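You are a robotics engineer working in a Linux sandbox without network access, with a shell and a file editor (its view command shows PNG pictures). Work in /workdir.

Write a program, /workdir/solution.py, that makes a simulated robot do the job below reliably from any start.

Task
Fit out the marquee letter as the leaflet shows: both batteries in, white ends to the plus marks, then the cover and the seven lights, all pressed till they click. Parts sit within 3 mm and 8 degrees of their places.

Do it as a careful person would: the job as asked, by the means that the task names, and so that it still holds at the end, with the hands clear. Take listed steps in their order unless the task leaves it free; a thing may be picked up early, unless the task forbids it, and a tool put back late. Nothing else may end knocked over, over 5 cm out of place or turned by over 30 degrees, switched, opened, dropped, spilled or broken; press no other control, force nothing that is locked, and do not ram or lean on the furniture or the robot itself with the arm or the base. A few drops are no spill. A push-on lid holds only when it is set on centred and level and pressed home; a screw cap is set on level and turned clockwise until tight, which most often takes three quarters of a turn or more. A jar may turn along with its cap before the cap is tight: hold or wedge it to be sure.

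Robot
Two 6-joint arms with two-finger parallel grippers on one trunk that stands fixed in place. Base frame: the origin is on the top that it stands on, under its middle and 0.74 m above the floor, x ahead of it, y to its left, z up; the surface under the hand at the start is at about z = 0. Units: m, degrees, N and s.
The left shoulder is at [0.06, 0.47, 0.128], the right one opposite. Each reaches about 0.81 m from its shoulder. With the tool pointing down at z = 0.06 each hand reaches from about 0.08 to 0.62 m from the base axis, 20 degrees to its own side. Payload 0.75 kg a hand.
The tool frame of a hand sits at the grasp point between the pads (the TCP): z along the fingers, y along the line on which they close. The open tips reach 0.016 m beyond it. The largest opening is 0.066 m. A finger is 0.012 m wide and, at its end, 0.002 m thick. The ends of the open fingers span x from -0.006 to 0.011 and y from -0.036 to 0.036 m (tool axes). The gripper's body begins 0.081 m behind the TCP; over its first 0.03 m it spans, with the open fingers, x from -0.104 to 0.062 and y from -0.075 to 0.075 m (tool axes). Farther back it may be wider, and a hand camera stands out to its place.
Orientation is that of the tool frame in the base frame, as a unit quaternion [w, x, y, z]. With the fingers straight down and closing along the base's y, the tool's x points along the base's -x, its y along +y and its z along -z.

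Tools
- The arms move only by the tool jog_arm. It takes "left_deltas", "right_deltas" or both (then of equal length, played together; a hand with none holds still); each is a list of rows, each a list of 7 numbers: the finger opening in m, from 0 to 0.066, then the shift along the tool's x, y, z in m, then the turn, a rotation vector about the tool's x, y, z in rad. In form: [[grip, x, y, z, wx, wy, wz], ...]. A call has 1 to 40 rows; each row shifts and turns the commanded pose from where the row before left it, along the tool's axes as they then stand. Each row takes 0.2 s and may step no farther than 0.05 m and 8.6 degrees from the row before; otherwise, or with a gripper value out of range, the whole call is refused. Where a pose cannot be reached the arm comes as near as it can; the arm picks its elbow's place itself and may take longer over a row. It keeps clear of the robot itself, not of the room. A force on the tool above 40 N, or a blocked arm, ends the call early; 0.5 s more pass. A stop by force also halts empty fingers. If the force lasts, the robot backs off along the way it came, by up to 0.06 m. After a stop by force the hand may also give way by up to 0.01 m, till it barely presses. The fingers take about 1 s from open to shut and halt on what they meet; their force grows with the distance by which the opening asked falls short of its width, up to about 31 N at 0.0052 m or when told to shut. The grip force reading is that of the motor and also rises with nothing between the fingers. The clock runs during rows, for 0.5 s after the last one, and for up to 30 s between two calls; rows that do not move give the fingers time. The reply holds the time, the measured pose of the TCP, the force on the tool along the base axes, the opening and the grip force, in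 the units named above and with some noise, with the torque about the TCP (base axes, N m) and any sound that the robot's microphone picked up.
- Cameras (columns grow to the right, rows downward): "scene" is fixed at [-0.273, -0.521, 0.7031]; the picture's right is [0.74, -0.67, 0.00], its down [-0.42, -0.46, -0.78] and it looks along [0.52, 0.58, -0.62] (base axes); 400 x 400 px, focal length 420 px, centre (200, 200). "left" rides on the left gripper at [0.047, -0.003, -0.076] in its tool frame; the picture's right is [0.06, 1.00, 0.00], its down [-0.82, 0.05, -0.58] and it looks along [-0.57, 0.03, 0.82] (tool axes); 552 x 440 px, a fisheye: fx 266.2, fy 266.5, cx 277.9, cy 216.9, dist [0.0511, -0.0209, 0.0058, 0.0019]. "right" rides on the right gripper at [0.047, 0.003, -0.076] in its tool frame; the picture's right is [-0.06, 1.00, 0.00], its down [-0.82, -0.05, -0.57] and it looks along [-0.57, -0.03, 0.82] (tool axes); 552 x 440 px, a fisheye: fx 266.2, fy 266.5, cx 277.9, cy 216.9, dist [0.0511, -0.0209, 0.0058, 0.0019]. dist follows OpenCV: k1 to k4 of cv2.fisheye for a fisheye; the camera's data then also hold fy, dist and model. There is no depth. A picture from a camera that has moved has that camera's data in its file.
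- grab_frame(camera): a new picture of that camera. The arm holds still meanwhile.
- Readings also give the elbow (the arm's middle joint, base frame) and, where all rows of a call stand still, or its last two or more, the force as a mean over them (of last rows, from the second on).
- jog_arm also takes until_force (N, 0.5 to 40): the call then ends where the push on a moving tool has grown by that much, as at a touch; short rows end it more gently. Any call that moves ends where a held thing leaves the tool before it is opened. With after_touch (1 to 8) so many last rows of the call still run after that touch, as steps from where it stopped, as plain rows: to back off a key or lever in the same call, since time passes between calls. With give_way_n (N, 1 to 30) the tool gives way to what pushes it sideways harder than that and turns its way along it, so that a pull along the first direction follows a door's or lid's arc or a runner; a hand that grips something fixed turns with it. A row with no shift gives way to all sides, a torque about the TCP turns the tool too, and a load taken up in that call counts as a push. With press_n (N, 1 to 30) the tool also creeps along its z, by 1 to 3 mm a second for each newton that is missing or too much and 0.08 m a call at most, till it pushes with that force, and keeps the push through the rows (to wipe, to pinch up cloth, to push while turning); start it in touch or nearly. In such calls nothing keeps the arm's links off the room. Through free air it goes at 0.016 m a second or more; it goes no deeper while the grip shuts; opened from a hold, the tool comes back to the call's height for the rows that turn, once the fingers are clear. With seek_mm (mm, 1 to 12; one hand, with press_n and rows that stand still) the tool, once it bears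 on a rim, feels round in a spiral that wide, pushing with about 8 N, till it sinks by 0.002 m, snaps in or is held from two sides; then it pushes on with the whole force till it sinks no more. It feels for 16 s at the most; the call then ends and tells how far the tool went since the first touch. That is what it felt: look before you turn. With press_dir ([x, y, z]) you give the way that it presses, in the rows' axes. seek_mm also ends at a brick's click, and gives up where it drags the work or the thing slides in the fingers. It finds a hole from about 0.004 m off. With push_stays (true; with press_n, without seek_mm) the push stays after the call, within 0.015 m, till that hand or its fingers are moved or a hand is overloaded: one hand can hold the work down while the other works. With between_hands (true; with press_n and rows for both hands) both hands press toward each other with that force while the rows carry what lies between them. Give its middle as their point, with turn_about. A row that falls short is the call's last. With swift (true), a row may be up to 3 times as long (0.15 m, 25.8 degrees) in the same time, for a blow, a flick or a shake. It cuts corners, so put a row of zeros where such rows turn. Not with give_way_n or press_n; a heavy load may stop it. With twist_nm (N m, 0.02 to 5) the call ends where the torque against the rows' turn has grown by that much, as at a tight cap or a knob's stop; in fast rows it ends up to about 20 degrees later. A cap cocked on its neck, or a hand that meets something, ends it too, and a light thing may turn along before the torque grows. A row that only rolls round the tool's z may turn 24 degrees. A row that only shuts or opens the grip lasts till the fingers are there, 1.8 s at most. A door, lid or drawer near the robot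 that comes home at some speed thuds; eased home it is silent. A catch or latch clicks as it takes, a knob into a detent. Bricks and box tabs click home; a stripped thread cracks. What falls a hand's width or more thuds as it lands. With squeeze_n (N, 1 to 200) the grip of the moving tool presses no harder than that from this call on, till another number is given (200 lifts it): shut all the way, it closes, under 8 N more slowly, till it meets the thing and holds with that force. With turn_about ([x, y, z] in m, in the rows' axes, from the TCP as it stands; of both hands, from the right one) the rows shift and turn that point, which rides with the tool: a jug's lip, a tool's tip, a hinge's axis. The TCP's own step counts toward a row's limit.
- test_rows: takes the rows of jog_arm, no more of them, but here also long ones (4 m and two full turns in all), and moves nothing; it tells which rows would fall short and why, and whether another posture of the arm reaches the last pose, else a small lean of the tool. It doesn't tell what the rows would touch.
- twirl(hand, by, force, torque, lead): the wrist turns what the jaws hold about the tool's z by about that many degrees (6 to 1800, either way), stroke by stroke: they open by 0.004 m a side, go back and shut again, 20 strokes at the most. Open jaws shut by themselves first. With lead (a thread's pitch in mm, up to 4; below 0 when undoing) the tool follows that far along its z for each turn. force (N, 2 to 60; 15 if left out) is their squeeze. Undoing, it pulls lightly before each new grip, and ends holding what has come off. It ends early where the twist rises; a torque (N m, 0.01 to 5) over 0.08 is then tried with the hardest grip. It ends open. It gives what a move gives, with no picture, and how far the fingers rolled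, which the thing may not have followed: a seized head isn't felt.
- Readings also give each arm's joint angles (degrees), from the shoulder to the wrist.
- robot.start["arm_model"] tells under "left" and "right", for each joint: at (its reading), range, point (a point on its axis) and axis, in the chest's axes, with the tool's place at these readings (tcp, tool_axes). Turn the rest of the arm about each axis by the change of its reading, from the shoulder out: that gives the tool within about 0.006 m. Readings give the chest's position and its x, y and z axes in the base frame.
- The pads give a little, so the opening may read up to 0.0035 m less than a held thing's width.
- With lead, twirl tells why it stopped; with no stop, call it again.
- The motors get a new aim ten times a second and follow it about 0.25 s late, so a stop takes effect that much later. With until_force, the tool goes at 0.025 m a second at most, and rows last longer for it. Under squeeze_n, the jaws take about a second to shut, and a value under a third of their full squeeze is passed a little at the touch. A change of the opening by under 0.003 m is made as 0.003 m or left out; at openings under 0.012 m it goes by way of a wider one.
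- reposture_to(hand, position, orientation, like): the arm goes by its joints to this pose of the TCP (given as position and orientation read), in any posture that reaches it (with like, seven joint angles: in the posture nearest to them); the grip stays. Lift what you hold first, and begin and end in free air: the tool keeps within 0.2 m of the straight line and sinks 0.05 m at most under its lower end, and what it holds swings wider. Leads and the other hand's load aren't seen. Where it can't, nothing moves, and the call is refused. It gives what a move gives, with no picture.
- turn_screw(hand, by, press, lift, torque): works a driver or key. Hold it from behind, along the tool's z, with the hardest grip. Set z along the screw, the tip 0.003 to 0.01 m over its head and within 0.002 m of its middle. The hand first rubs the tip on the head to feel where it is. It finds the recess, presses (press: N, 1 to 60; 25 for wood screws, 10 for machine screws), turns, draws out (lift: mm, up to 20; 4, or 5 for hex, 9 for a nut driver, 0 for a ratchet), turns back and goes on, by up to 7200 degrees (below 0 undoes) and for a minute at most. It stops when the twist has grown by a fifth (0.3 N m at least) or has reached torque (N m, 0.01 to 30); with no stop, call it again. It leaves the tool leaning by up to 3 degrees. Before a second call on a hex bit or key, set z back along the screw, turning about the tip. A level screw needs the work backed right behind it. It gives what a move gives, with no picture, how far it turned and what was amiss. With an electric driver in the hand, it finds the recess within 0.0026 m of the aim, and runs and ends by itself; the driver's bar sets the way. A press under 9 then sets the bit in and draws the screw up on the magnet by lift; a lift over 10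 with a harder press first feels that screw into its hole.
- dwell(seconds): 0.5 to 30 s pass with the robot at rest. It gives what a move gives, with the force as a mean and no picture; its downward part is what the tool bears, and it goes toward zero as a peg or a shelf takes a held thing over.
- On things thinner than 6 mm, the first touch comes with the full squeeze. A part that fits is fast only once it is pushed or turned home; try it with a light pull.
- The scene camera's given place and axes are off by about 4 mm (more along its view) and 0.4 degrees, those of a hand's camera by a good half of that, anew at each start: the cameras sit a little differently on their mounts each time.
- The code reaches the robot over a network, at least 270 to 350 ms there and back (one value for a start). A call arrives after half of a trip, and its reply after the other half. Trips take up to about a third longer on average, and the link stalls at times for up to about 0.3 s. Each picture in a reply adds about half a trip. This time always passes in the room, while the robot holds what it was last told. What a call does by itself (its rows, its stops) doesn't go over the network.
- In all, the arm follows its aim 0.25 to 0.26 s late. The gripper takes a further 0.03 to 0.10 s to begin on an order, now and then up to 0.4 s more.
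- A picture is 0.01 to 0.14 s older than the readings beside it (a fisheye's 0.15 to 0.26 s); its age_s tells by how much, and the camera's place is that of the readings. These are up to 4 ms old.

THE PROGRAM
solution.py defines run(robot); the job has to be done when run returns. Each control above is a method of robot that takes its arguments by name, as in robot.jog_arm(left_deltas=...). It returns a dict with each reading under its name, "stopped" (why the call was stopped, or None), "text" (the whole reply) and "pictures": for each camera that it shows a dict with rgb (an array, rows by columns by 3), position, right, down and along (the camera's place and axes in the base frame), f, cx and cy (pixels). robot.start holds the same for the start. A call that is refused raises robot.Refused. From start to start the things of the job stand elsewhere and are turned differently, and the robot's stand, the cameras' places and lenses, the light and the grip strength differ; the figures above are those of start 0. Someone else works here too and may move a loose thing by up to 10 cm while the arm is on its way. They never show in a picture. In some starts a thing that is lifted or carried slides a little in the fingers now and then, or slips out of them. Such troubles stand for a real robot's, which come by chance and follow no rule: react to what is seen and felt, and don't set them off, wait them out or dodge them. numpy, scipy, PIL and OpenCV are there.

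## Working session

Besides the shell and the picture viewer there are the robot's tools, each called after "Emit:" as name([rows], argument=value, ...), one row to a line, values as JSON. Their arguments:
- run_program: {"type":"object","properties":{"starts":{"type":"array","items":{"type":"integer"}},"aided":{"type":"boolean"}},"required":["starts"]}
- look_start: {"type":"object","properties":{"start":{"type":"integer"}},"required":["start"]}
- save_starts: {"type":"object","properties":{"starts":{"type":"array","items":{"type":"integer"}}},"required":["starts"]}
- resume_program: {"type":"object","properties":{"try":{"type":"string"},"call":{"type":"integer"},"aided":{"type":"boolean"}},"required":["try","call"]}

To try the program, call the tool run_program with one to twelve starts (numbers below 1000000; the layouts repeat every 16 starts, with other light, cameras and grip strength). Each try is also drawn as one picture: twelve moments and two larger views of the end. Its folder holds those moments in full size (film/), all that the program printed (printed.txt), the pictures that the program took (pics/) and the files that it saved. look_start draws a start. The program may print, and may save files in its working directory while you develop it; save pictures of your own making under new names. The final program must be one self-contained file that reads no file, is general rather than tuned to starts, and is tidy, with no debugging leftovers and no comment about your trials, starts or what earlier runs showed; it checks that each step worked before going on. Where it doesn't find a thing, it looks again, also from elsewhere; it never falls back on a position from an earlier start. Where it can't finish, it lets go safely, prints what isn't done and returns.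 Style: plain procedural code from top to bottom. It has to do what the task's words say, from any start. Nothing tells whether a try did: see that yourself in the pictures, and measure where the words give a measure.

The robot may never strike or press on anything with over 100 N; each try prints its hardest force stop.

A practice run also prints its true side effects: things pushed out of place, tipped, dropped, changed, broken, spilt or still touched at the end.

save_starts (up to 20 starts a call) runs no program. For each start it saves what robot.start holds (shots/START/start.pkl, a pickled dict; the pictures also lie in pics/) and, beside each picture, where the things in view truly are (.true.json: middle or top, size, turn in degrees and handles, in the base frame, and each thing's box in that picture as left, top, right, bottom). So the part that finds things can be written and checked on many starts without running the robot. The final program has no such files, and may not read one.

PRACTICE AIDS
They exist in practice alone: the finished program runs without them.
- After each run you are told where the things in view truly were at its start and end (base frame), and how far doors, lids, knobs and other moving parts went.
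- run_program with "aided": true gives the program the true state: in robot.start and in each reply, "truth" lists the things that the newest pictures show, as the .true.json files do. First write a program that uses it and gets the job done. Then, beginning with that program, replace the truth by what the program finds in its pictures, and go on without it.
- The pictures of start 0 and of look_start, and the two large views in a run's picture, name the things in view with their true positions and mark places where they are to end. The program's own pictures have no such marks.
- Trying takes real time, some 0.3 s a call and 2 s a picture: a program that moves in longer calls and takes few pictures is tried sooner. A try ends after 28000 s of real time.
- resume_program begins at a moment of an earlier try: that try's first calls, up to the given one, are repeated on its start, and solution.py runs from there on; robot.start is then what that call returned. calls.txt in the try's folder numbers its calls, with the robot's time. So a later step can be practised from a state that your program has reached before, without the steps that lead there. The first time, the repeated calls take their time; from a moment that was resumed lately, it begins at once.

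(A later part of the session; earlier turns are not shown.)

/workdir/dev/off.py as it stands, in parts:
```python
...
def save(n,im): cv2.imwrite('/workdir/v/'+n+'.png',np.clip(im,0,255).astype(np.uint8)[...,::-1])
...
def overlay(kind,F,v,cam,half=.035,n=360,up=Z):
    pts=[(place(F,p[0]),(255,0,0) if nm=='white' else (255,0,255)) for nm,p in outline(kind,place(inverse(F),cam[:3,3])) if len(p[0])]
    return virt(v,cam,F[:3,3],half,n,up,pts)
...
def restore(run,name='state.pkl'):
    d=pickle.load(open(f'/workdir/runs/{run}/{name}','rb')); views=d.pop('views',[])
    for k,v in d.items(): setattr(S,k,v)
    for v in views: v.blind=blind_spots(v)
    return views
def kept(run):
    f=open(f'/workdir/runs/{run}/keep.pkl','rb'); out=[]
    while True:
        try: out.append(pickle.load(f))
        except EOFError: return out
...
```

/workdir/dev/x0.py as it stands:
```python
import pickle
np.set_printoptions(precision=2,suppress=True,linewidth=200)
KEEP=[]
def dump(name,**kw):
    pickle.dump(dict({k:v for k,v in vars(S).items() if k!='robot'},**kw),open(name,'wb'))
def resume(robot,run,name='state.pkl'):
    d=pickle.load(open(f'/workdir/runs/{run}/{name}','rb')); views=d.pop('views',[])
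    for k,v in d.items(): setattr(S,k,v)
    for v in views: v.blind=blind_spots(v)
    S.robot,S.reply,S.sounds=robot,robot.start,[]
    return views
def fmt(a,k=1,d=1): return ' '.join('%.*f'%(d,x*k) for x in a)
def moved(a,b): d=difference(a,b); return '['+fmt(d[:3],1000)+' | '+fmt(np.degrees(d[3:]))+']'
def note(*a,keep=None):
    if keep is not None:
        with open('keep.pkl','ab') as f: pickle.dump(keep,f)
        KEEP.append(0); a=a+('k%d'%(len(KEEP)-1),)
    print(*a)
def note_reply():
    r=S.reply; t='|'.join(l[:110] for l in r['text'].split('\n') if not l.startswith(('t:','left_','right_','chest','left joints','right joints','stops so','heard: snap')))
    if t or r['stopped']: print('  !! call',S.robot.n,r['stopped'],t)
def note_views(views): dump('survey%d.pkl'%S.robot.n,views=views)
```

View /workdir/runs/022_start52/film.png

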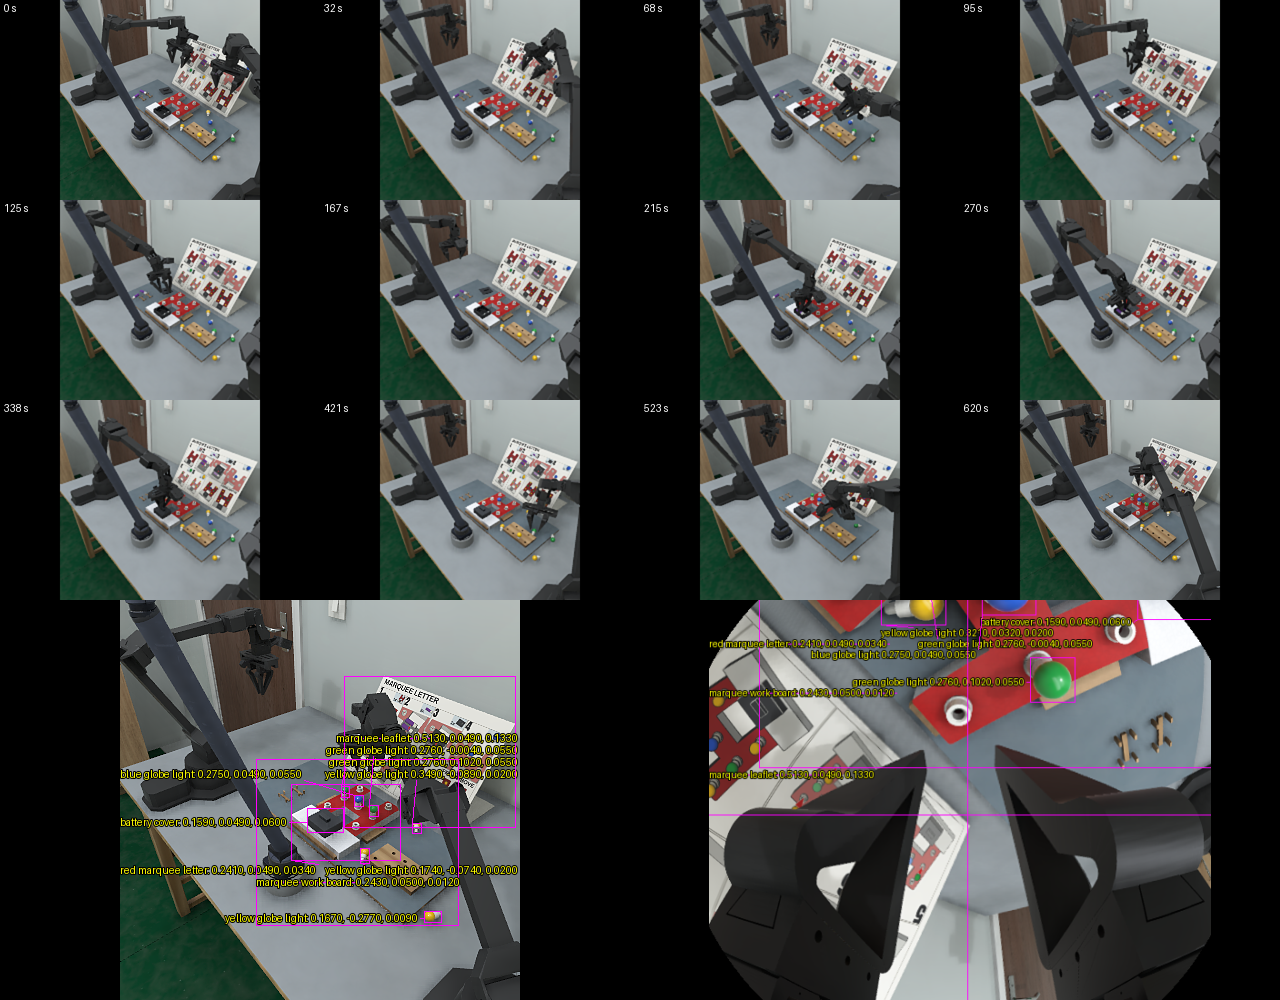

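```bash
cd /workdir && cat src/40_room.py src/60_plan.py
```

```text
# ---------------------------------------------------------------- keeping clear

# Blocks in the letter's frame: x from, x to, y from, y to, top.
BLOCKS = [(-0.134, 0.136, -0.3, 0.3, BOARD_TOP), (-0.072, 0.002, -0.267, -0.135, 0.023),
          (-0.117, -0.049, -0.092, 0.092, FACE_TOP), (0.012, 0.056, -0.03, 0.03, FACE_TOP),
          (-0.049, 0.117, 0.03, 0.076, FACE_TOP), (-0.049, 0.117, -0.076, -0.03, FACE_TOP),
          (-0.029, 0.041, 0.076, 0.097, 0.023), (-0.029, 0.041, -0.097, -0.076, 0.023),
          (0.117, 0.127, 0.036, 0.07, 0.023), (0.117, 0.127, -0.07, -0.036, 0.023),
          (-0.127, -0.117, -0.085, 0.085, 0.023)]
BLOCKS += [(BOX_X + x - 0.0015, BOX_X + x + 0.0015, -0.034, 0.034, BOX_TOP) for x in (-0.0275, 0.0275)]
BLOCKS += [(BOX_X - 0.029, BOX_X + 0.029, y - 0.004, y + 0.004, BOX_TOP) for y in (-0.03, 0.03)]
BLOCKS += [(x - 0.0105, x + 0.0105, y - 0.003, y + 0.003, 0.023) for x in (-0.024, -0.069) for y in (0.168, 0.202)]
BLOCKS += [(x - 0.003, x + 0.003, 0.165, 0.205, 0.015) for x in (-0.024, -0.069)]
RACK_HOLES = [(-0.013, -0.167 - 0.034 * i) for i in range(3)] + [(-0.057, -0.15 - 0.034 * i) for i in range(4)]
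LEAFLET_FOOT, LEAFLET_LEAN, LEAFLET_TOP = 0.145, rad(27), 0.27
FAR = 0.08


def ground(point):
    """The height of what lies under a point."""
    x, y, _ = place(inverse(S.letter), point)
    return max([0.0] + [top for x0, x1, y0, y1, top in BLOCKS if x0 <= x <= x1 and y0 <= y <= y1])


def part_rods(kind, frame):
    """A part as rods with round ends: two points and a radius."""
    if kind == "battery":
        rods = [(-Z * 0.019, Z * 0.019, 0.008)]
    elif kind == "cover":
        rods = [(np.array([-0.03, y, -0.003]), np.array([0.03, y, -0.003]), 0.006) for y in np.linspace(-0.025, 0.025, 6)]
        rods.append((np.array([-0.01, 0, 0.006]), np.array([0.01, 0, 0.006]), 0.008))
    else:
        rods = [(Z * 0, Z * 0, GLOBE), (Z * 0.009, Z * 0.014, COLLAR), (Z * 0.018, Z * (STEM_END - STEM), STEM)]
    return [(place(frame, a), place(frame, b), radius) for a, b, radius in rods]


def part_balls(kind, frame):
    """A part as balls: rows of x, y, z and radius."""
    return np.array([[*point, radius] for a, b, radius in part_rods(kind, frame)
                     for point in np.linspace(a, b, int(norm(b - a) / 0.009) + 2)])


def hand_balls(opening):
    """The hand as balls in the tool's frame, with more to spare the farther from the fingertips."""
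    balls = []
    for side in (-1, 1):
        for z in (0.0155, 0.012, 0.008, 0.003, -0.003, -0.01, -0.02, -0.03):
            low, high, thick = (np.interp(-z, [-row[0] for row in FINGER], [row[i] for row in FINGER]) for i in (1, 2, 3))
            balls += [(x, side * (opening / 2 + 0.0008 + y), z, 0.0005 + 0.06 * (0.016 - z))
                      for x in np.linspace(low + 0.0005, high - 0.0005, 3) for y in (0, thick - 0.001)]
        balls += [(0, side * (opening / 2 + y), z, 0.022) for y in (0.02, 0.032) for z in (-0.05, -0.07)]
    balls += [(x, y, -0.098, 0.022) for x in (-0.045, -0.015, 0.015) for y in np.linspace(-0.06, 0.06, 6)]
    balls += [(x, y, -0.11, 0.026) for x in (-0.085, -0.06) for y in (-0.015, 0.015)]
    balls += [(0.047, y, z, 0.02) for y in (-0.006, 0.006) for z in (-0.084, -0.1)]
    balls += [(0, 0, z, 0.05) for z in (-0.14, -0.17, -0.2)]
    return np.array(balls)


def rod_distance(points, a, b):
    along = b - a
    share = np.clip(((points - a) * along).sum(-1) / ((along * along).sum(-1) + 1e-12), 0, 1)
    return norm(points - a - share[..., None] * along, axis=-1)


def elbows(hand, q):
    upper = q[..., 1] + ELBOW_OFFSET
    return S.shoulder[hand] + UPPER_ARM * np.stack([np.sin(upper) * np.cos(q[..., 0]), np.sin(upper) * np.sin(q[..., 0]),
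                                                    np.cos(upper)], -1)


def other_arm(hand):
    other = other_hand(hand)
    tool = true_pose(other)
    elbow, wrist = elbows(other, joints(other, tool)), place(tool, -Z * HAND_LENGTH)
    return [(S.shoulder[other], elbow, 0.07), (elbow, wrist, 0.07), (wrist, place(tool, -Z * 0.08), 0.13)]


def room_distance(points, rods):
    """How far each point is from the table, the blocks and the rods, up to FAR."""
    distance = np.minimum(points[:, 2], FAR)
    low, high = points.min(0) - FAR, points.max(0) + FAR
    if S.letter is not None:
        local = place(inverse(S.letter), points)
        sheet = (LEAFLET_FOOT - local[:, 0]) * np.cos(LEAFLET_LEAN) + local[:, 2] * np.sin(LEAFLET_LEAN)
        distance = np.minimum(distance, np.maximum(sheet, local[:, 2] - LEAFLET_TOP))
        near = np.flatnonzero(local[:, 2] < BOX_TOP + FAR)
        x, y, z = local[near].T
        for x0, x1, y0, y1, top in BLOCKS:
            gaps = np.stack([np.maximum(x0 - x, x - x1), np.maximum(y0 - y, y - y1), z - top])
            distance[near] = np.minimum(distance[near], norm(np.maximum(gaps, 0), axis=0) + np.minimum(gaps.max(0), 0))
    for a, b, radius in rods:
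        if (np.maximum(a, b) + radius > low).all() and (np.minimum(a, b) - radius < high).all():
            near = np.flatnonzero(points[:, 2] < max(a[2], b[2]) + radius + FAR)
            distance[near] = np.minimum(distance[near], rod_distance(points[near], a, b) - radius)
    return distance


def fitted_parts():
    return [SimpleNamespace(kind=job.kind, frame=S.letter @ job.spot) for job in S.jobs if job.done]


def room_rods(but=None):
    """The trunk, the arms' feet, the sockets, and the parts but one."""
    rods = [(Z * 0.0, Z * 0.04, 0.058), (Z * 0.04, np.array([-0.12, 0, 0.6]), 0.04)]
    for shoulder in S.shoulder.values():
        foot = shoulder * [1, 1, 0]
        rods += [(foot, shoulder, 0.075), (foot - Z * 0.14, foot - Z * 0.14, 0.19)]
    for part in S.parts + fitted_parts():
        if but is None or norm(part.frame[:3, 3] - but.frame[:3, 3]) > 0.008:
            rods += part_rods(part.kind, part.frame)
    if S.letter is not None:
        rods += [(place(S.letter, [x, y, 0.03]), place(S.letter, [x, y, 0.038]), 0.0095) for _, x, y in SOCKETS]
    return rods


def clearance(hand, tools, balls, rods):
    """For a stack of tool poses, the least gap between the arm and the room; below 0 out of reach."""
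    q = joints(hand, tools)
    gaps = np.full(len(tools), -1.0)
    usable = np.flatnonzero(joint_margin(q) > 0)
    if len(usable):
        tools, elbow = tools[usable], elbows(hand, q[usable])[:, None]
        points = np.einsum("nij,mj->nmi", tools[:, :3, :3], balls[:, :3]) + tools[:, None, :3, 3]
        own = (rod_distance(points, S.shoulder[hand], elbow) - 0.04 - balls[:, 3]).min(1)
        wrist = (tools[:, :3, 3] - tools[:, :3, 2] * HAND_LENGTH)[:, None]
        points = np.concatenate([points, wrist + (elbow - wrist) * np.linspace(0.2, 1, 5)[:, None]], 1)
        distance = room_distance(points.reshape(-1, 3), rods).reshape(len(tools), -1)
        gaps[usable] = np.minimum(own, (distance - np.r_[balls[:, 3], [0.05] * 5]).min(1))
    return gaps


def carried_balls(hand):
    if S.held is not None and S.held.hand == hand:
        return np.vstack([hand_balls(S.opening[hand]), part_balls(S.held.kind, S.held.in_hand)])
    return hand_balls(S.opening[hand])


def by_joints(hand, start, end):
    """Tool poses from one pose to another with all joints turning evenly."""
    first, last = joints(hand, start), joints(hand, end)
    count = int(max(abs(last - first).max() / 0.11, 1))
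    while True:
        path = [chain(hand, first + (last - first) * i / count)[0] for i in range(count + 1)]
        if all(norm(step[:3]) < 0.03 and norm(step[3:]) < 0.125 for step in map(difference, path, path[1:])):
            return path[1:]
        count += 1 + count // 8


def route(hand, goal):
    """A clear way to the goal, as true tool poses: direct, over raised points or by a high one."""
    start, balls, rods = true_pose(hand), carried_balls(hand), room_rods() + other_arm(hand)
    ends = clearance(hand, np.array([start, goal]), balls, rods)
    ways = [[start, goal]]
    for rise in (0.04, 0.08, 0.13):
        ways += [[start, shifted(start, Z * rise), goal], [start, shifted(goal, Z * rise), goal],
                 [start, shifted(start, Z * rise), shifted(goal, Z * rise), goal]]
    for rise in (0.0, 0.05):
        for share in (0.5, 0.0, 1.0):
            waist, roll = (joints(hand, start) * (1 - share) + joints(hand, goal) * share)[[0, 5]]
            for posture in ((0, 80, 0, 100), (-25, 105, 0, 100), (10, 55, 0, 105)):
                high = chain(hand, np.r_[waist, rad(posture), roll])[0]
                ways.append([start, shifted(start, Z * rise), high, shifted(goal, Z * rise), goal])
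    for wanted in (0.015, 0.006):
        for way in ways:
            path = [frame for a, b in zip(way, way[1:]) for frame in by_joints(hand, a, b)]
            points = np.array([frame[:3, 3] for frame in path])
            needed = np.minimum(wanted, np.minimum(*(gap - 0.002 + 0.15 * norm(points - end[:3, 3], axis=1)
                                                     for gap, end in zip(ends, (start, goal)))))
            if (clearance(hand, np.array(path), balls, rods) > needed).all():
                return path
    return None


def travel(hand, goal, rest=3):
    for _ in range(2):
        path = route(hand, goal)
        if path is None:
            raise Trouble("no clear way for the %s hand" % hand)
        readings = [reading_for(hand, frame) for frame in path]
        if not play(hand, straight(read_pose(hand), readings[0], 0.035) + readings[1:], rest):
            return
        back_off(hand, Z * 0.02)
    raise Trouble("the %s hand was stopped on its way" % hand)


def side_of(hand):
    return 1 if hand == "left" else -1


def park(hand):
    goal = pose([0.27, 0.47 * side_of(hand), 0.24], downward(0))
    if norm(true_pose(hand)[:3, 3] - goal[:3, 3]) > 0.03:
        travel(hand, goal, rest=0)


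def viewpoints(hand, target, distances, pitches, rolls=(0,)):
    """Clear tool poses from which the hand's camera has the target just beyond the fingertips."""
    tools = np.array([pose(target - axes @ (CAMERA + distance * np.array([-0.3, 0, 0.95])), axes)
                      for axes in (downward(yaw, pitch, roll) for yaw in range(0, 360, 20) for pitch in pitches for roll in rolls)
                      for distance in distances])
    tools = tools[joint_margin(joints(hand, tools)) > rad(6)]
    if not len(tools):
        return tools
    return tools[clearance(hand, tools, carried_balls(hand), room_rods() + other_arm(hand)) > 0.02]


# ---------------------------------------------------------------- planning a grasp

GOOD_COST = 5.0


def width_of(kind, in_hand):
    if kind == "cover":
        return 2 * HANDLE[1]
    if abs(in_hand[1, 2]) > 0.8:
        return 2 * CELL_HALF if kind == "battery" else GLOBE + STEM_END
    return 2 * (CELL if kind == "battery" else GLOBE)


def holds(kind):
    """Ways to hold a part: its frame in the tool's frame, and how badly each suits carrying and pushing."""
    if kind == "cover":
        return [(pose([0.0015, 0, 0.012], turn(Y * rad(180 + pitch))) @ pose(-Z * 0.007), 0.0, abs(pitch) / 15)
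                for pitch in (0, -10, 10, -20, 20, -35, 35)]
    if kind == "battery":
        across = [(pose([0.0015, 0, 0.0125], turn(Y * rad(end + pitch))) @ pose(Z * shift), abs(shift) * 50, abs(pitch) / 10 + abs(shift) * 100)
                  for end in (90, -90) for pitch in (0, -10, 10, -20, 20, -35, 35) for shift in (0, -0.008, 0.008, -0.016, 0.016)]
        return across + [(pose([x, 0, 0.011], swing(Z, side * Y)), 4, 9) for side in (-1, 1) for x in (0.0015, -0.002, 0.005)]
    across = [(pose([0.0015, 0, depth], turn(Y * rad(pitch)) @ turn(X * rad(skew))), abs(skew) / 10 + (depth - 0.01) * 300,
               max(0, abs(pitch - 42) - 4) / 15 * (pitch > 0) + (3 + abs(pitch) / 30) * (pitch <= 0) + 9 * (abs(pitch) > 65 or abs(skew) > 12))
              for pitch in (42, 35, 49, 28, 56, 63, 77, 92, 107, 20, 10, 0, -20, -35, -45, -55, -65, -77, -92, -107)
              for skew in (0, -12, 12, -25, 25) for depth in (0.01, 0.0125)]
    return across + [(pose([x, side * 0.0085, 0.008], turn(X * side * rad(80))), 5, 9) for side in (-1, 1) for x in (0.0015, -0.002, 0.005)]


def tools_for(kind, frame, in_hand):
    """The tool poses that have the part at this frame, whichever way it is spun about its own axis."""
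    angles = rad(np.arange(0, 360, 180 if kind == "cover" else 5 if kind == "battery" else 10))
    spins = np.tile(np.eye(4), (len(angles), 1, 1))
    spins[:, :3, :3] = Rotation.from_rotvec(angles[:, None] * Z).as_matrix()
    return frame @ spins @ inverse(in_hand)


def strain(hand, tools, pushing):
    """How awkward each pose is for the arm: near a joint's stop, lopsided, or twisting the forearm in a push."""
    q = joints(hand, tools)
    margin = joint_margin(q)
    cost = 3 * np.exp(-margin / rad(7)) + (tools[:, 2, 1] / 0.25) ** 2 * (not pushing)
    if pushing:
        outward = np.c_[np.cos(q[:, 0]), np.sin(q[:, 0])]
        cost += 4 * (tools[:, 0, 2] * outward[:, 1] - tools[:, 1, 2] * outward[:, 0]) ** 2
    return np.where((margin > rad(3)) & (tools[:, 2, 2] < -0.35) & (cost < 9), cost, np.inf)


def best_tool(hand, tools, cost, opening, rods, least):
    """Of these poses, the cheapest with room to come in, to work and to go out again."""
    usable = np.flatnonzero(np.isfinite(cost))
    tools, cost = tools[usable], cost[usable]
    if not len(tools):
        return np.inf, None
    stages = np.tile(tools, (6, 1, 1, 1))
    for stage, (back, up) in zip(stages, ((0, 0), (0, 0.008), (0.015, 0), (0.05, 0), (0, 0.025), (0, 0.05))):
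        stage[:, :3, 3] += Z * up - tools[:, :3, 2] * back
    gaps = clearance(hand, stages.reshape(-1, 4, 4), hand_balls(opening), rods).reshape(6, -1)
    cost = cost + 3 * np.exp(-np.maximum(gaps[1:].min(0), 0) / 0.003) + np.exp(-np.maximum(gaps[0] - least, 0) / 0.001)
    cost[gaps.min(0) < least] = np.inf
    return cost.min(), tools[cost.argmin()]


def alike(tools, tool):
    """Which of the poses are turned by less than 13 degrees from the one."""
    return np.einsum("nij,ij->n", tools[:, :3, :3], tool[:3, :3]) > 2.95


def way_to_take(hand, part, in_hand):
    """Cost, tool pose and finger opening for taking the part with this hold."""
    tools = tools_for(part.kind, part.frame, in_hand)
    cost, rods = strain(hand, tools, False), room_rods(part)
    for tried in S.tried:
        cost += 2.5 * (alike(tools, tried) & (norm(tools[:, :3, 3] - tried[:3, 3], axis=1) < 0.008))
    for spare, dislike in ((0.012, 0), (0.006, 1.5)):
        opening = width_of(part.kind, in_hand) + spare
        total, tool = best_tool(hand, tools, cost + dislike, opening, rods, 0.0)
        if total < np.inf:
            break
    return total, tool, opening


def way_to_put(hand, part, in_hand, target, spins=slice(None)):
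    """Cost and tool pose for setting the part at the target with this hold."""
    tools = tools_for(part.kind, target, in_hand)[spins]
    return best_tool(hand, tools, strain(hand, tools, True), width_of(part.kind, in_hand) + 0.003, room_rods(part),
                     -0.003 if part.kind == "battery" else 0.0)


def plan_grasp(parts, target, dearest):
    """The best way to take one of the parts such that it can be pushed in at the target, if one is given."""
    options = []
    for hand in HANDS:
        for in_hand, loose, weak in holds(parts[0].kind):
            dislike = loose if target is None else loose + weak
            if dislike < dearest:
                putting = 0 if target is None else strain(hand, tools_for(parts[0].kind, target, in_hand), True).min()
                options += [(dislike + putting + strain(hand, tools_for(part.kind, part.frame, in_hand), False).min(),
                             dislike, part, hand, in_hand) for part in parts if dislike + putting < dearest]
    best = None
    for least, dislike, part, hand, in_hand in sorted(options, key=lambda option: option[0]):
        if least + 0.7 * (best is not None) >= dearest:
            break
        cost, tool, opening = way_to_take(hand, part, in_hand)
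        cost += dislike
        if cost < dearest and target is not None:
            cost += way_to_put(hand, part, in_hand, target)[0]
        if cost < dearest:
            dearest, best = cost, SimpleNamespace(cost=cost, part=part, hand=hand, in_hand=in_hand, tool=tool, opening=opening)
    return best


def resting_frames(kind, part):
    """Places on the board, clear of everything, where the part could lie, in every heading."""
    spots = place(S.letter, [(x, y, BOARD_TOP) for x in np.linspace(-0.09, 0.09, 7) for y in np.linspace(-0.255, 0.255, 18)])
    room = room_distance(spots + Z * 0.05, room_rods(part))
    flat = [max(ground(spot + reach * np.array([np.cos(a), np.sin(a), 0])) for a in np.arange(12) * np.pi / 6 for reach in (0.015, 0.03, 0.043))
            for spot in spots]
    height, axes = {"battery": (CELL, swing(Z, X)), "cover": (PLATE_TOP, np.eye(3))}.get(kind, (GLOBE, turn(Y * (np.pi / 2 - LIGHT_SLOPE))))
    return [pose(spot + Z * height, turn(Z * yaw) @ axes) for spot, gap, top in zip(spots, room, flat)
            if gap > 0.045 and top <= BOARD_TOP for yaw in rad(np.arange(0, 360, 30))]


def plan_rest(part, target):
    """A tool pose that lays the held part down where it can well be taken for the target."""
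    frames, kind, options = resting_frames(part.kind, part), part.kind, []
    if not frames:
        return None
    usual = [in_hand for in_hand, loose, weak in holds(kind) if loose + weak < 0.01]
    for hand in HANDS:
        for in_hand in usual:
            putting = strain(hand, tools_for(kind, target, in_hand), True).min()
            options.append([putting + strain(hand, tools_for(kind, frame, in_hand), False).min() for frame in frames])
    least = np.min(options, 0) + [strain(part.hand, tools_for(kind, frame, part.in_hand), False).min() for frame in frames]
    best, dearest = None, np.inf
    for index in np.argsort(least)[:40]:
        if least[index] + 2.5 >= dearest:
            break
        tools = tools_for(kind, frames[index], part.in_hand)
        cost, tool = best_tool(part.hand, tools, strain(part.hand, tools, False), width_of(kind, part.in_hand) + 0.008, room_rods(part), -0.001)
        if cost < dearest:
            grasp = plan_grasp([SimpleNamespace(kind=kind, frame=frames[index])], target, GOOD_COST)
            cost += grasp.cost if grasp else 20
            if cost < dearest:
                best, dearest = tool, cost
    note('rest', len(frames), dearest)  #dev
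    return best
```

```bash
cd /workdir && cat src/30_parts.py dev/off.py
```

```text
# ---------------------------------------------------------------- the parts
# A light's frame is at the globe's middle with z along the stem, a battery's at its middle with z to
# the white end, the cover's at the middle of the plate's top with z up and x along the handle.

GLOBE, COLLAR, COLLAR_END, STEM, STEM_END, STEM_TIP = 0.0105, 0.007, 0.0175, 0.004, 0.0275, 0.0022
LIGHT_SLOPE = rad(-12.5)
CELL, CELL_HALF, CELL_BAND = 0.007, 0.0245, 0.0105
PLATE, PLATE_TOP, HANDLE, HANDLE_TOP = np.array([0.034, 0.029]), 0.007, np.array([0.015, 0.006]), 0.012


def arc(middle, radius, first, second, angles):
    """Points on a circle, with the inward direction and the tangent at each."""
    outward = np.cos(angles)[:, None] * first + np.sin(angles)[:, None] * second
    return middle + radius * outward, -outward, np.cross(np.cross(first, second), outward)


def ball_outline(middle, radius, eye, angles):
    """A ball's outline as seen from the eye; angle 0 is on the side to which z points."""
    sight, share = unit(eye - middle), radius / norm(eye - middle)
    side = unit(np.cross(sight, Z))
    return arc(middle + sight * radius * share, radius * np.sqrt(1 - share ** 2), np.cross(side, sight), side, angles)


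def rod_outline(radius, stations, eye):
    """The two flanks of a rod along z, as seen from the eye."""
    toward = unit(eye * [1, 1, 0])
    grazing = np.arccos(min(1.0, radius / (norm(eye[:2]) + 1e-9)))
    points, inward, _ = arc(0, radius, toward, np.cross(Z, toward), np.repeat([-grazing, grazing], len(stations)))
    return points + np.tile(stations, 2)[:, None] * Z, inward, np.tile(Z, (len(points), 1))


def rim_outline(radius, station, facing, eye, angles):
    """The rim of a rod's end that faces along z (1) or against it (-1), where it bounds the rod."""
    near = unit(eye * [1, 1, 0]) * (-1 if (eye[2] - station) * facing > 0 else 1)
    points, _, tangents = arc(station * Z, radius, near, np.cross(Z, near), angles)
    return points, np.tile(-facing * Z, (len(points), 1)), tangents


def chosen(outline, keep):
    return tuple(array[keep] for array in outline)


def behind_ball(points, middle, radius, eye):
    sight = unit(points - eye)
    return norm(np.cross(middle - eye, sight), axis=-1) < radius


def light_outline(kind, eye):
    globe = ball_outline(np.zeros(3), GLOBE - 0.0003, eye, rad(np.arange(0, 360, 10)))
    if unit(eye)[2] > -0.55:
        globe = chosen(globe, ~behind_ball(globe[0], Z * 0.009, COLLAR * 1.15, eye)
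                       & ~(behind_ball(globe[0], Z * 0.019, COLLAR * 1.15, eye)))
    white = [rod_outline(COLLAR, np.linspace(0.0105, COLLAR_END - 0.001, 6), eye),
             rim_outline(COLLAR, COLLAR_END, 1, eye, rad([-58, -48, 48, 58]))]
    tip = [rod_outline(STEM, np.linspace(COLLAR_END + 0.0015, STEM_END - 0.0035, 4), eye),
           rim_outline(STEM_TIP, STEM_END, 1, eye, rad(np.arange(-36, 37, 18)))]
    white += [chosen(part, ~behind_ball(part[0], Z * (COLLAR_END - 0.006), COLLAR, eye)) for part in tip]
    white = [chosen(part, ~behind_ball(part[0], np.zeros(3), GLOBE + 0.0007, eye)) for part in white]
    return [(kind, globe)] + [("white", part) for part in white]


def battery_outline(kind, eye):
    angles = rad(np.arange(-50, 51, 20))
    near = unit(eye * [1, 1, 0])
    band = arc(CELL_BAND * Z, CELL, near, np.cross(Z, near), angles)
    return [(kind, rod_outline(CELL, np.linspace(-CELL_HALF + 0.002, CELL_BAND - 0.002, 14), eye)),
            (kind, rim_outline(CELL, -CELL_HALF, -1, eye, angles)),
            (kind, (band[0], np.tile(-Z, (len(angles), 1)), band[2])),
            ("white", rod_outline(CELL, np.linspace(CELL_BAND + 0.002, CELL_HALF - 0.002, 6), eye))]


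def rectangle(half):
    return half * np.array([(-1, -1), (1, -1), (1, 1), (-1, 1)])


def cover_outline(kind, eye):
    points, inward = border(rectangle(PLATE), 0.0, 0.003)
    points[((eye - points) * inward).sum(1) < 0, 2] = -0.0015
    return [("dark", (points, inward, np.cross(inward, Z)))]


def outline(kind, eye):
    return {"battery": battery_outline, "cover": cover_outline}.get(kind, light_outline)(kind, eye)


def tone_of(kind, frame, view, camera):
    """The colour that the cover, or another part's white end, has in this picture."""
    if kind == "cover":
        pixels = project(view, camera, place(frame, border(rectangle(PLATE - 0.009), 0.0)[0]))
    else:
        pixels = project(view, camera, place(frame, np.linspace(0.013, 0.022 if kind == "battery" else 0.024, 7)[:, None] * Z))
    shown = ~hidden(view, pixels)
    return np.median(sample(view.rgb, pixels[shown] if shown.any() else pixels), 0)


def fit_part(kind, frame, shots, spread, reaches=(6, 4, 2.5, 2), only=None, shaded=False):
    """Fit a part's frame to its outline in the shots, each a view and its camera's pose.

    The spread tells how far the frame may be off. Gives the frame and the share of edges that fit.
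    """
    guess, blur, prior = frame, 0.0, np.diag(np.r_[spread, 0.3] ** -2.0)
    for reach in reaches:
        edges, expected = [], 0
        for view, camera in shots:
            tone = tone_of(kind, frame, view, camera) if shaded or kind == "cover" else None
            for name, (points, inward, tangents) in outline(kind, place(inverse(frame), camera[:3, 3])):
                if len(points) and only in (None, name):
                    axes = frame[:3, :3].T
                    pixels, normals = image_normals(view, camera, place(frame, points), inward @ axes, tangents @ axes)
                    offsets, found = find_edges(view, name, pixels, normals, reach, 3.5, tone)
                    expected += (~hidden(view, pixels)).sum()
                    edges.append((view, camera, points[found], normals[found], (pixels + normals * offsets[:, None])[found]))

        def misses(trial):
            return np.concatenate([((targets - project(view, camera, place(trial, points))) * normals).sum(1)
                                   for view, camera, points, normals, targets in edges]) - blur

        for iteration in range(3):
            miss = misses(frame)
            slopes = np.stack([(miss - misses(nudged(frame, e * 1e-5))) / 1e-5 for e in np.eye(6)] + [np.ones_like(miss)], 1)
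            weights = 0.3 / (max(0.5, reach / 3 / (1 + iteration)) ** 2 + miss ** 2)
            step = np.linalg.solve(slopes.T @ (slopes * weights[:, None]) + prior,
                                   slopes.T @ (weights * miss) + prior @ np.r_[difference(guess, frame), -blur])
            frame, blur = nudged(frame, step[:6]), blur + step[6]
    return frame, (abs(misses(frame)) < 0.9).sum() / max(expected, 20)
import sys,os; sys.path.insert(0,'/workdir/dev')
import harness, pickle, cv2, numpy as np
os.chdir('/tmp'); globals().update({k:v for k,v in harness.load(open('/workdir/dev/x0.py').read()).items() if not k.startswith('__')})
np.set_printoptions(precision=2,suppress=True,linewidth=200)
def save(n,im): cv2.imwrite('/workdir/v/'+n+'.png',np.clip(im,0,255).astype(np.uint8)[...,::-1])
def grid(ims,cols):
    ims=list(ims)
    while len(ims)%cols: ims.append(np.zeros_like(ims[0]))
    return np.vstack([np.hstack(ims[i:i+cols]) for i in range(0,len(ims),cols)])
def virt(v,cam,c,half,n=400,up=Z,pts=()):
    """a virtual pinhole view centred on c"""
    z=unit(c-cam[:3,3]); x=unit(np.cross(z,up)); y=np.cross(z,x); s=np.linspace(-half,half,n)
    P=c+s[None,:,None]*x+s[:,None,None]*y; uv=project(v,cam,P).astype(np.float32)
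    im=np.ascontiguousarray(cv2.remap(v.rgb,uv[...,0],uv[...,1],cv2.INTER_CUBIC))
    for Q,col in pts:
        d=np.asarray(Q)-cam[:3,3]; d=d/(d@z)[:,None]*norm(c-cam[:3,3])+cam[:3,3]-c
        for a,b in zip(d@x,d@y): cv2.circle(im,(int(round((a/half+1)*(n-1)/2)),int(round((b/half+1)*(n-1)/2))),1,col,-1)
    return im
import harness as _h
NS=fit_part.__globals__
def overlay(kind,F,v,cam,half=.035,n=360,up=Z):
    pts=[(place(F,p[0]),(255,0,0) if nm=='white' else (255,0,255)) for nm,p in outline(kind,place(inverse(F),cam[:3,3])) if len(p[0])]
    return virt(v,cam,F[:3,3],half,n,up,pts)
def resid(kind,F,shots):
    out={}
    for v,cam in shots:
        for i,(nm,(p,inw,t)) in enumerate(outline(kind,place(inverse(F),cam[:3,3]))):
            if not len(p): continue
            P=place(F,p); u,nn=image_normals(v,cam,P,inw@F[:3,:3].T,t@F[:3,:3].T); o,f=find_edges(v,nm,u,nn,2.5,3.5)
            out.setdefault(i,[]).extend((-o*norm(P-cam[:3,3],axis=1)/266*1000)[f])
    return {i:(len(a),round(float(np.median(a)),2),round(float(np.std(a)),2)) for i,a in out.items() if len(a)}
def restore(run,name='state.pkl'):
    d=pickle.load(open(f'/workdir/runs/{run}/{name}','rb')); views=d.pop('views',[])
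    for k,v in d.items(): setattr(S,k,v)
    for v in views: v.blind=blind_spots(v)
    return views
def kept(run):
    f=open(f'/workdir/runs/{run}/keep.pkl','rb'); out=[]
    while True:
        try: out.append(pickle.load(f))
        except EOFError: return out
def sheet(run,ids,name='a',half=.03,n=300,cols=4):
    K=kept(run); ims=[]
    for i in ids:
        v,cam,kind,F=K[i][:4]; im=overlay(kind,F,v,cam,.05 if kind=='cover' else half,n,up=-cam[:3,1]); cv2.putText(im,'k%d'%i,(3,14),0,.5,(255,255,0),1); ims.append(im)
    save(name,grid(ims,cols))
```

```bash
cd /workdir && cat > /tmp/a.py <<'E'
from off import *
restore('022_start52')
K=kept('022_start52')
ims=[]
for i in (28,29,30):
    v,cam,kind,F=K[i][:4]
    ims.append(cv2.resize(v.rgb,(450,360)))
top=np.hstack(ims)
ims=[cv2.resize(overlay(K[i][2],K[i][3],K[i][0],K[i][1],.03,360,up=-K[i][1][:3,1]),(450,360)) for i in (28,29,30)]
save('a',np.vstack([top,np.hstack(ims)]))
for i in (28,29,30):
    F=K[i][3]; print(F[:3,3]*1000,F[:3,2], np.degrees(np.arctan2(F[0,2],F[2,2])))
E
PYTHONPATH=dev python /tmp/a.py; grep -n "" runs/022_start52/calls.txt | sed -n 290,312p | cut -c1-200
```

```text
290:290 577.9 s jog_arm
291:291 580.8 s jog_arm
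292:292 581.1 s grab_frame
293:293 584.6 s jog_arm
294:294 584.9 s grab_frame
295:295 587.0 s jog_arm
296:296 588.5 s jog_arm
297:297 590.0 s jog_arm
298:298 591.5 s jog_arm
299:299 593.0 s jog_arm
300:300 594.4 s jog_arm
301:301 595.9 s jog_arm
302:302 598.0 s jog_arm
303:303 600.9 s jog_arm
304:304 601.2 s grab_frame
305:305 606.8 s jog_arm
306:306 607.2 s grab_frame
307:307 610.7 s jog_arm
308:308 611.1 s grab_frame
309:309 613.5 s jog_arm
310:310 615.2 s jog_arm
311:311 617.0 s jog_arm
312:312 619.9 s jog_armTraceback (most recent call last):
  File "/tmp/a.py", line 1, in <module>
    from off import *
  File "/workdir/dev/off.py", line 2, in <module>
    import harness, pickle, cv2, numpy as np
ModuleNotFoundError: No module named 'cv2'
```

View /workdir/v/a.png

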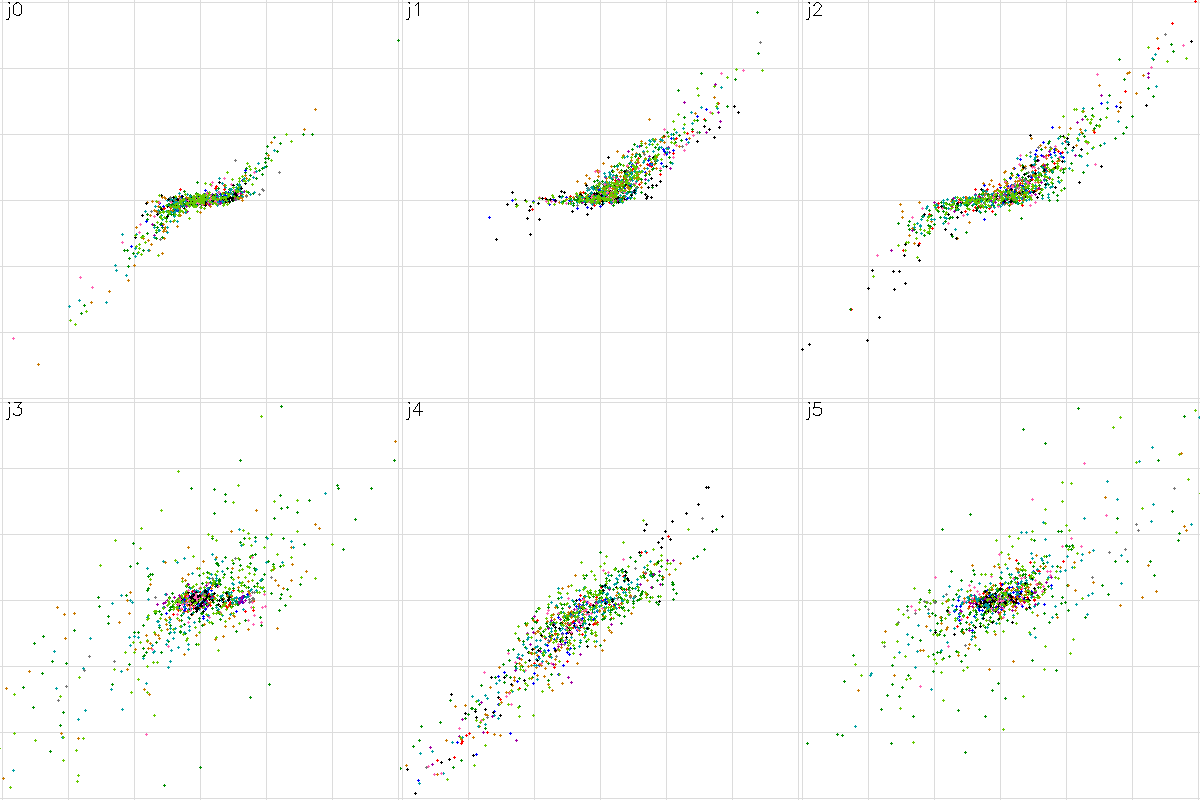

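```bash
cd /workdir && echo $PYTHONPATH; cp /tmp/a.py dev/a.py; python dev/a.py
```

```text
[ 3.13 -0.08  9.48] [ 0.57 -0.    0.82] 34.84053069001379
[ 3.77 -0.01  8.65] [0.58 0.   0.82] 35.16954565267056
[ 3.22 -0.14  9.51] [ 0.27 -0.04  0.96] 15.454828521389427
```

View /workdir/v/a.png

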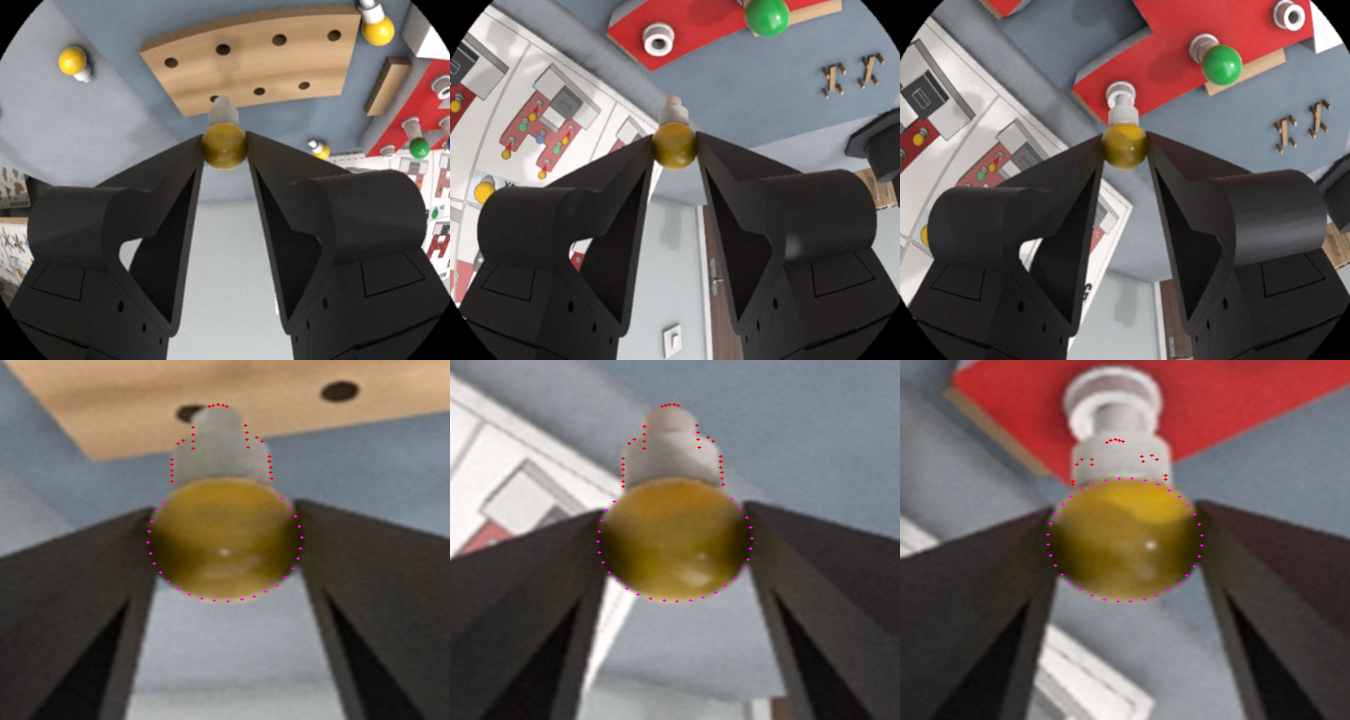

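```bash
cd /workdir && grep -B3 -A7 SLID runs/022_start4[89]/out.txt runs/022_start5[01]/out.txt -h | cut -c1-200; echo; grep -B8 -A3 "missed" runs/022_start48/out.txt | cut -c1-200; echo;  grep -B12 -A6 '41 N' runs/022_start53/out.txt | cut -c1-300
```

```text
approach 8 -0.8 -0.2 -0.6 a0.2
push 5.4:4 5.0:8 4.7:9 4.4:8 4.3:11 3.4:11 2.6:15 2.5:14 2.4:18 2.4:20 2.2:22 2.2:24 2.2:24 2.1:28 2.1:28 2.1:31 side 1.4 -0.9 []
in hand 0.56 [-0.6 0.1 -0.4 | 0.3 -4.6 0.0] k12
SLID 0.80 [2.5 0.3 -1.2 | 0.3 -9.7 -0.7]
in hand 0.46 [0.2 -0.1 -0.5 | -0.0 0.1 0.0] k13
SLID 0.84 [-3.0 -0.4 0.9 | 0.3 4.6 1.0]
local [-0.1 -0.2 -0.3 | -0.1 -0.2 0.0]
put -74 34 69 2 81 16 z 0.01 0.08 -1.00
approach 6 0.3 -0.7 -0.5 a0.3
push 5.3:6 4.9:10 4.8:10 4.3:12 3.0:12 2.5:15 2.7:14 2.4:17 2.3:17 2.3:20 2.2:23 2.2:22 2.0:28 1.9:26 1.7:27 1.6:29 side 0.4 -0.5 []
in hand 0.80 [0.6 0.0 0.3 | 0.0 -2.6 -0.4] k14
===== press left call 238
local [-0.2 -0.6 0.2 | -0.0 -0.0 0.0]
--
grip 19.0
in hand 0.81 [-0.8 1.4 -0.0 | -0.3 0.5 0.1] k21
in hand 0.56 [0.0 0.2 -0.8 | 1.1 0.3 -0.6] k22
SLID 0.75 [0.7 0.3 -1.8 | 0.8 -0.6 -0.5]
local [0.2 -0.2 0.2 | -0.0 0.0 0.1]
put 57 16 105 4 31 -6 z 0.23 0.41 -0.88
approach 6 -0.2 -0.6 -1.0 a0.3
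push 9.7:6 8.4:4 7.5:6 6.3:6 6.0:8 5.6:8 5.3:9 4.9:11 0.9:10 side -1.1 -0.7 ['snap']
seated 0.69 0.7 0.5 0 k23
===== yellow right cost 0.4 direct call 268
refit 0.79 [0.1 -0.4 -0.6 | -0.1 0.2 -0.0] k24
--
approach 6 -0.6 -0.4 0.4 a0.1
grip 12.7
in hand 0.73 [-1.2 -0.0 -1.1 | -0.0 0.4 0.1] k1
SLID 0.95 [0.4 -0.1 -3.6 | -0.0 2.8 -0.1]
in hand 0.95 [0.1 0.1 -0.1 | 0.0 -0.0 0.1] k2
local [0.2 0.1 0.1 | 0.0 -0.0 -0.1]
put -68 51 42 -4 92 -158 z -0.09 0.05 -0.99
approach 6 0.1 -0.3 0.1 a0.6
push 6.2:8 6.2:10 6.0:11 6.0:8 5.9:12 3.5:11 1.8:14 side 0.1 0.4 ['snap']
seated 1.00 1.5 1.2 1 k3
===== battery left cost 2.4 direct call 91
--
approach 7 0.3 0.1 -1.4 a0.5
grip 19.2
in hand 0.60 [0.5 0.1 0.6 | -0.3 -0.2 -1.0] k40
SLID 0.79 [0.1 0.1 1.2 | -0.3 -3.7 -1.7]
rest 360 1.6406155133860907
approach 7 0.2 0.5 0.4 a0.5
refit 0.93 [-1.3 -1.7 -0.6 | 0.1 0.1 1.5] k41
===== yellow right cost 1.7 direct call 498
refit 0.96 [-0.1 -0.3 -0.2 | 0.1 0.1 -0.1] k42
approach 6 0.4 -0.7 -0.5 a0.3
grip 19.1
--
approach 7 0.0 -0.2 -0.9 a0.3
grip 19.2
in hand 0.73 [2.2 0.8 -0.1 | -0.4 0.3 0.3] k34
SLID 0.90 [1.0 0.7 1.7 | -0.5 4.8 0.4]
in hand 0.77 [-0.0 -0.1 -0.0 | -0.3 0.0 0.2] k35
no sighting
put 62 33 80 -28 33 42 z 0.50 0.40 -0.77
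approach 10 0.8 0.3 0.6 a0.3
push 9.6:3 8.4:6 8.0:6 7.0:4 5.7:5 5.5:9 4.7:8 4.4:7 3.9:9 3.5:9 3.4:11 -1.0:9 side 0.4 -0.1 ['snap']
seated 0.62 1.5 0.1 1 k36
===== yellow right cost 2.3 direct call 368

put -75 30 79 11 68 11 z 0.18 -0.01 -0.98
approach 6 0.7 0.4 -0.6 a0.4
push 5.6:5 5.1:7 3.8:5 3.5:6 0.4:7 side -0.1 -0.1 ['snap']
seated 0.77 0.3 -0.0 0 k7
===== cover left cost 0.1 direct call 127
refit 1.00 [0.1 -0.2 0.2 | 0.2 -0.0 -0.1] k8
approach 8 -0.3 0.1 -0.4 a0.3
grip 0.0
the fingers missed the cover
cover? 336 161 19 0.94 0.98
survey [('cov', '336 161 19'), ('blu', '277 -165 40'), ('gre', '313 -215 22'), ('gre', '333 -292 22'), ('yel', '347 -125 22'), ('yel', '170 -160 22'), ('yel', '131 -270 11'), ('yel', '136 -211 12')]
===== cover left cost 0.1 direct call 170

refit 0.97 [-0.4 -0.5 -0.3 | -0.0 0.0 0.2] k16
approach 9 -0.5 0.5 0.3 a0.4
grip 19.1
in hand 0.80 [-0.8 0.8 1.4 | 1.7 -0.1 -1.2] k17
in hand 0.78 [0.1 0.3 -0.9 | 0.2 0.2 -0.1] k18
local [0.2 -0.3 0.3 | -0.1 -0.0 -0.2]
put 54 23 96 30 33 -46 z 0.07 0.57 -0.82
approach 6 0.1 -0.1 0.0 a0.3
push 9.1:4 8.8:6 7.7:6 6.9:7 6.1:6 5.3:8 4.7:11 4.3:11 4.3:13 4.2:11 4.3:13 4.2:14 0.5:15 side -0.7 -1.0 ['snap']
seated 0.66 1.5 0.3 1 k19
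===== green right cost 1.9 direct call 227
refit 0.93 [0.1 -0.2 -0.4 | -0.0 0.0 -0.2] k20
  !! call 240 stopped in row 3 (right hand): the force on the tool passed its limit at 41 N (the readings are from after the stop); the commanded pose is now the measured one stopped in row 3 (right hand): the force on the tool passed its limit at 41 N (the readings are from after the
the right hand met something
survey [('gre', '189 -213 22'), ('yel', '235 -199 42'), ('yel', '216 -393 12'), ('yel', '312 -170 23'), ('yel', '138 -243 12')]
===== green right cost 1.9 direct call 269
refit 0.96 [-0.2 -0.2 -0.7 | 0.2 -0.2 -0.1] k21
approach 7 -0.2 0.6 0.1 a0.0
grip 19.1
```

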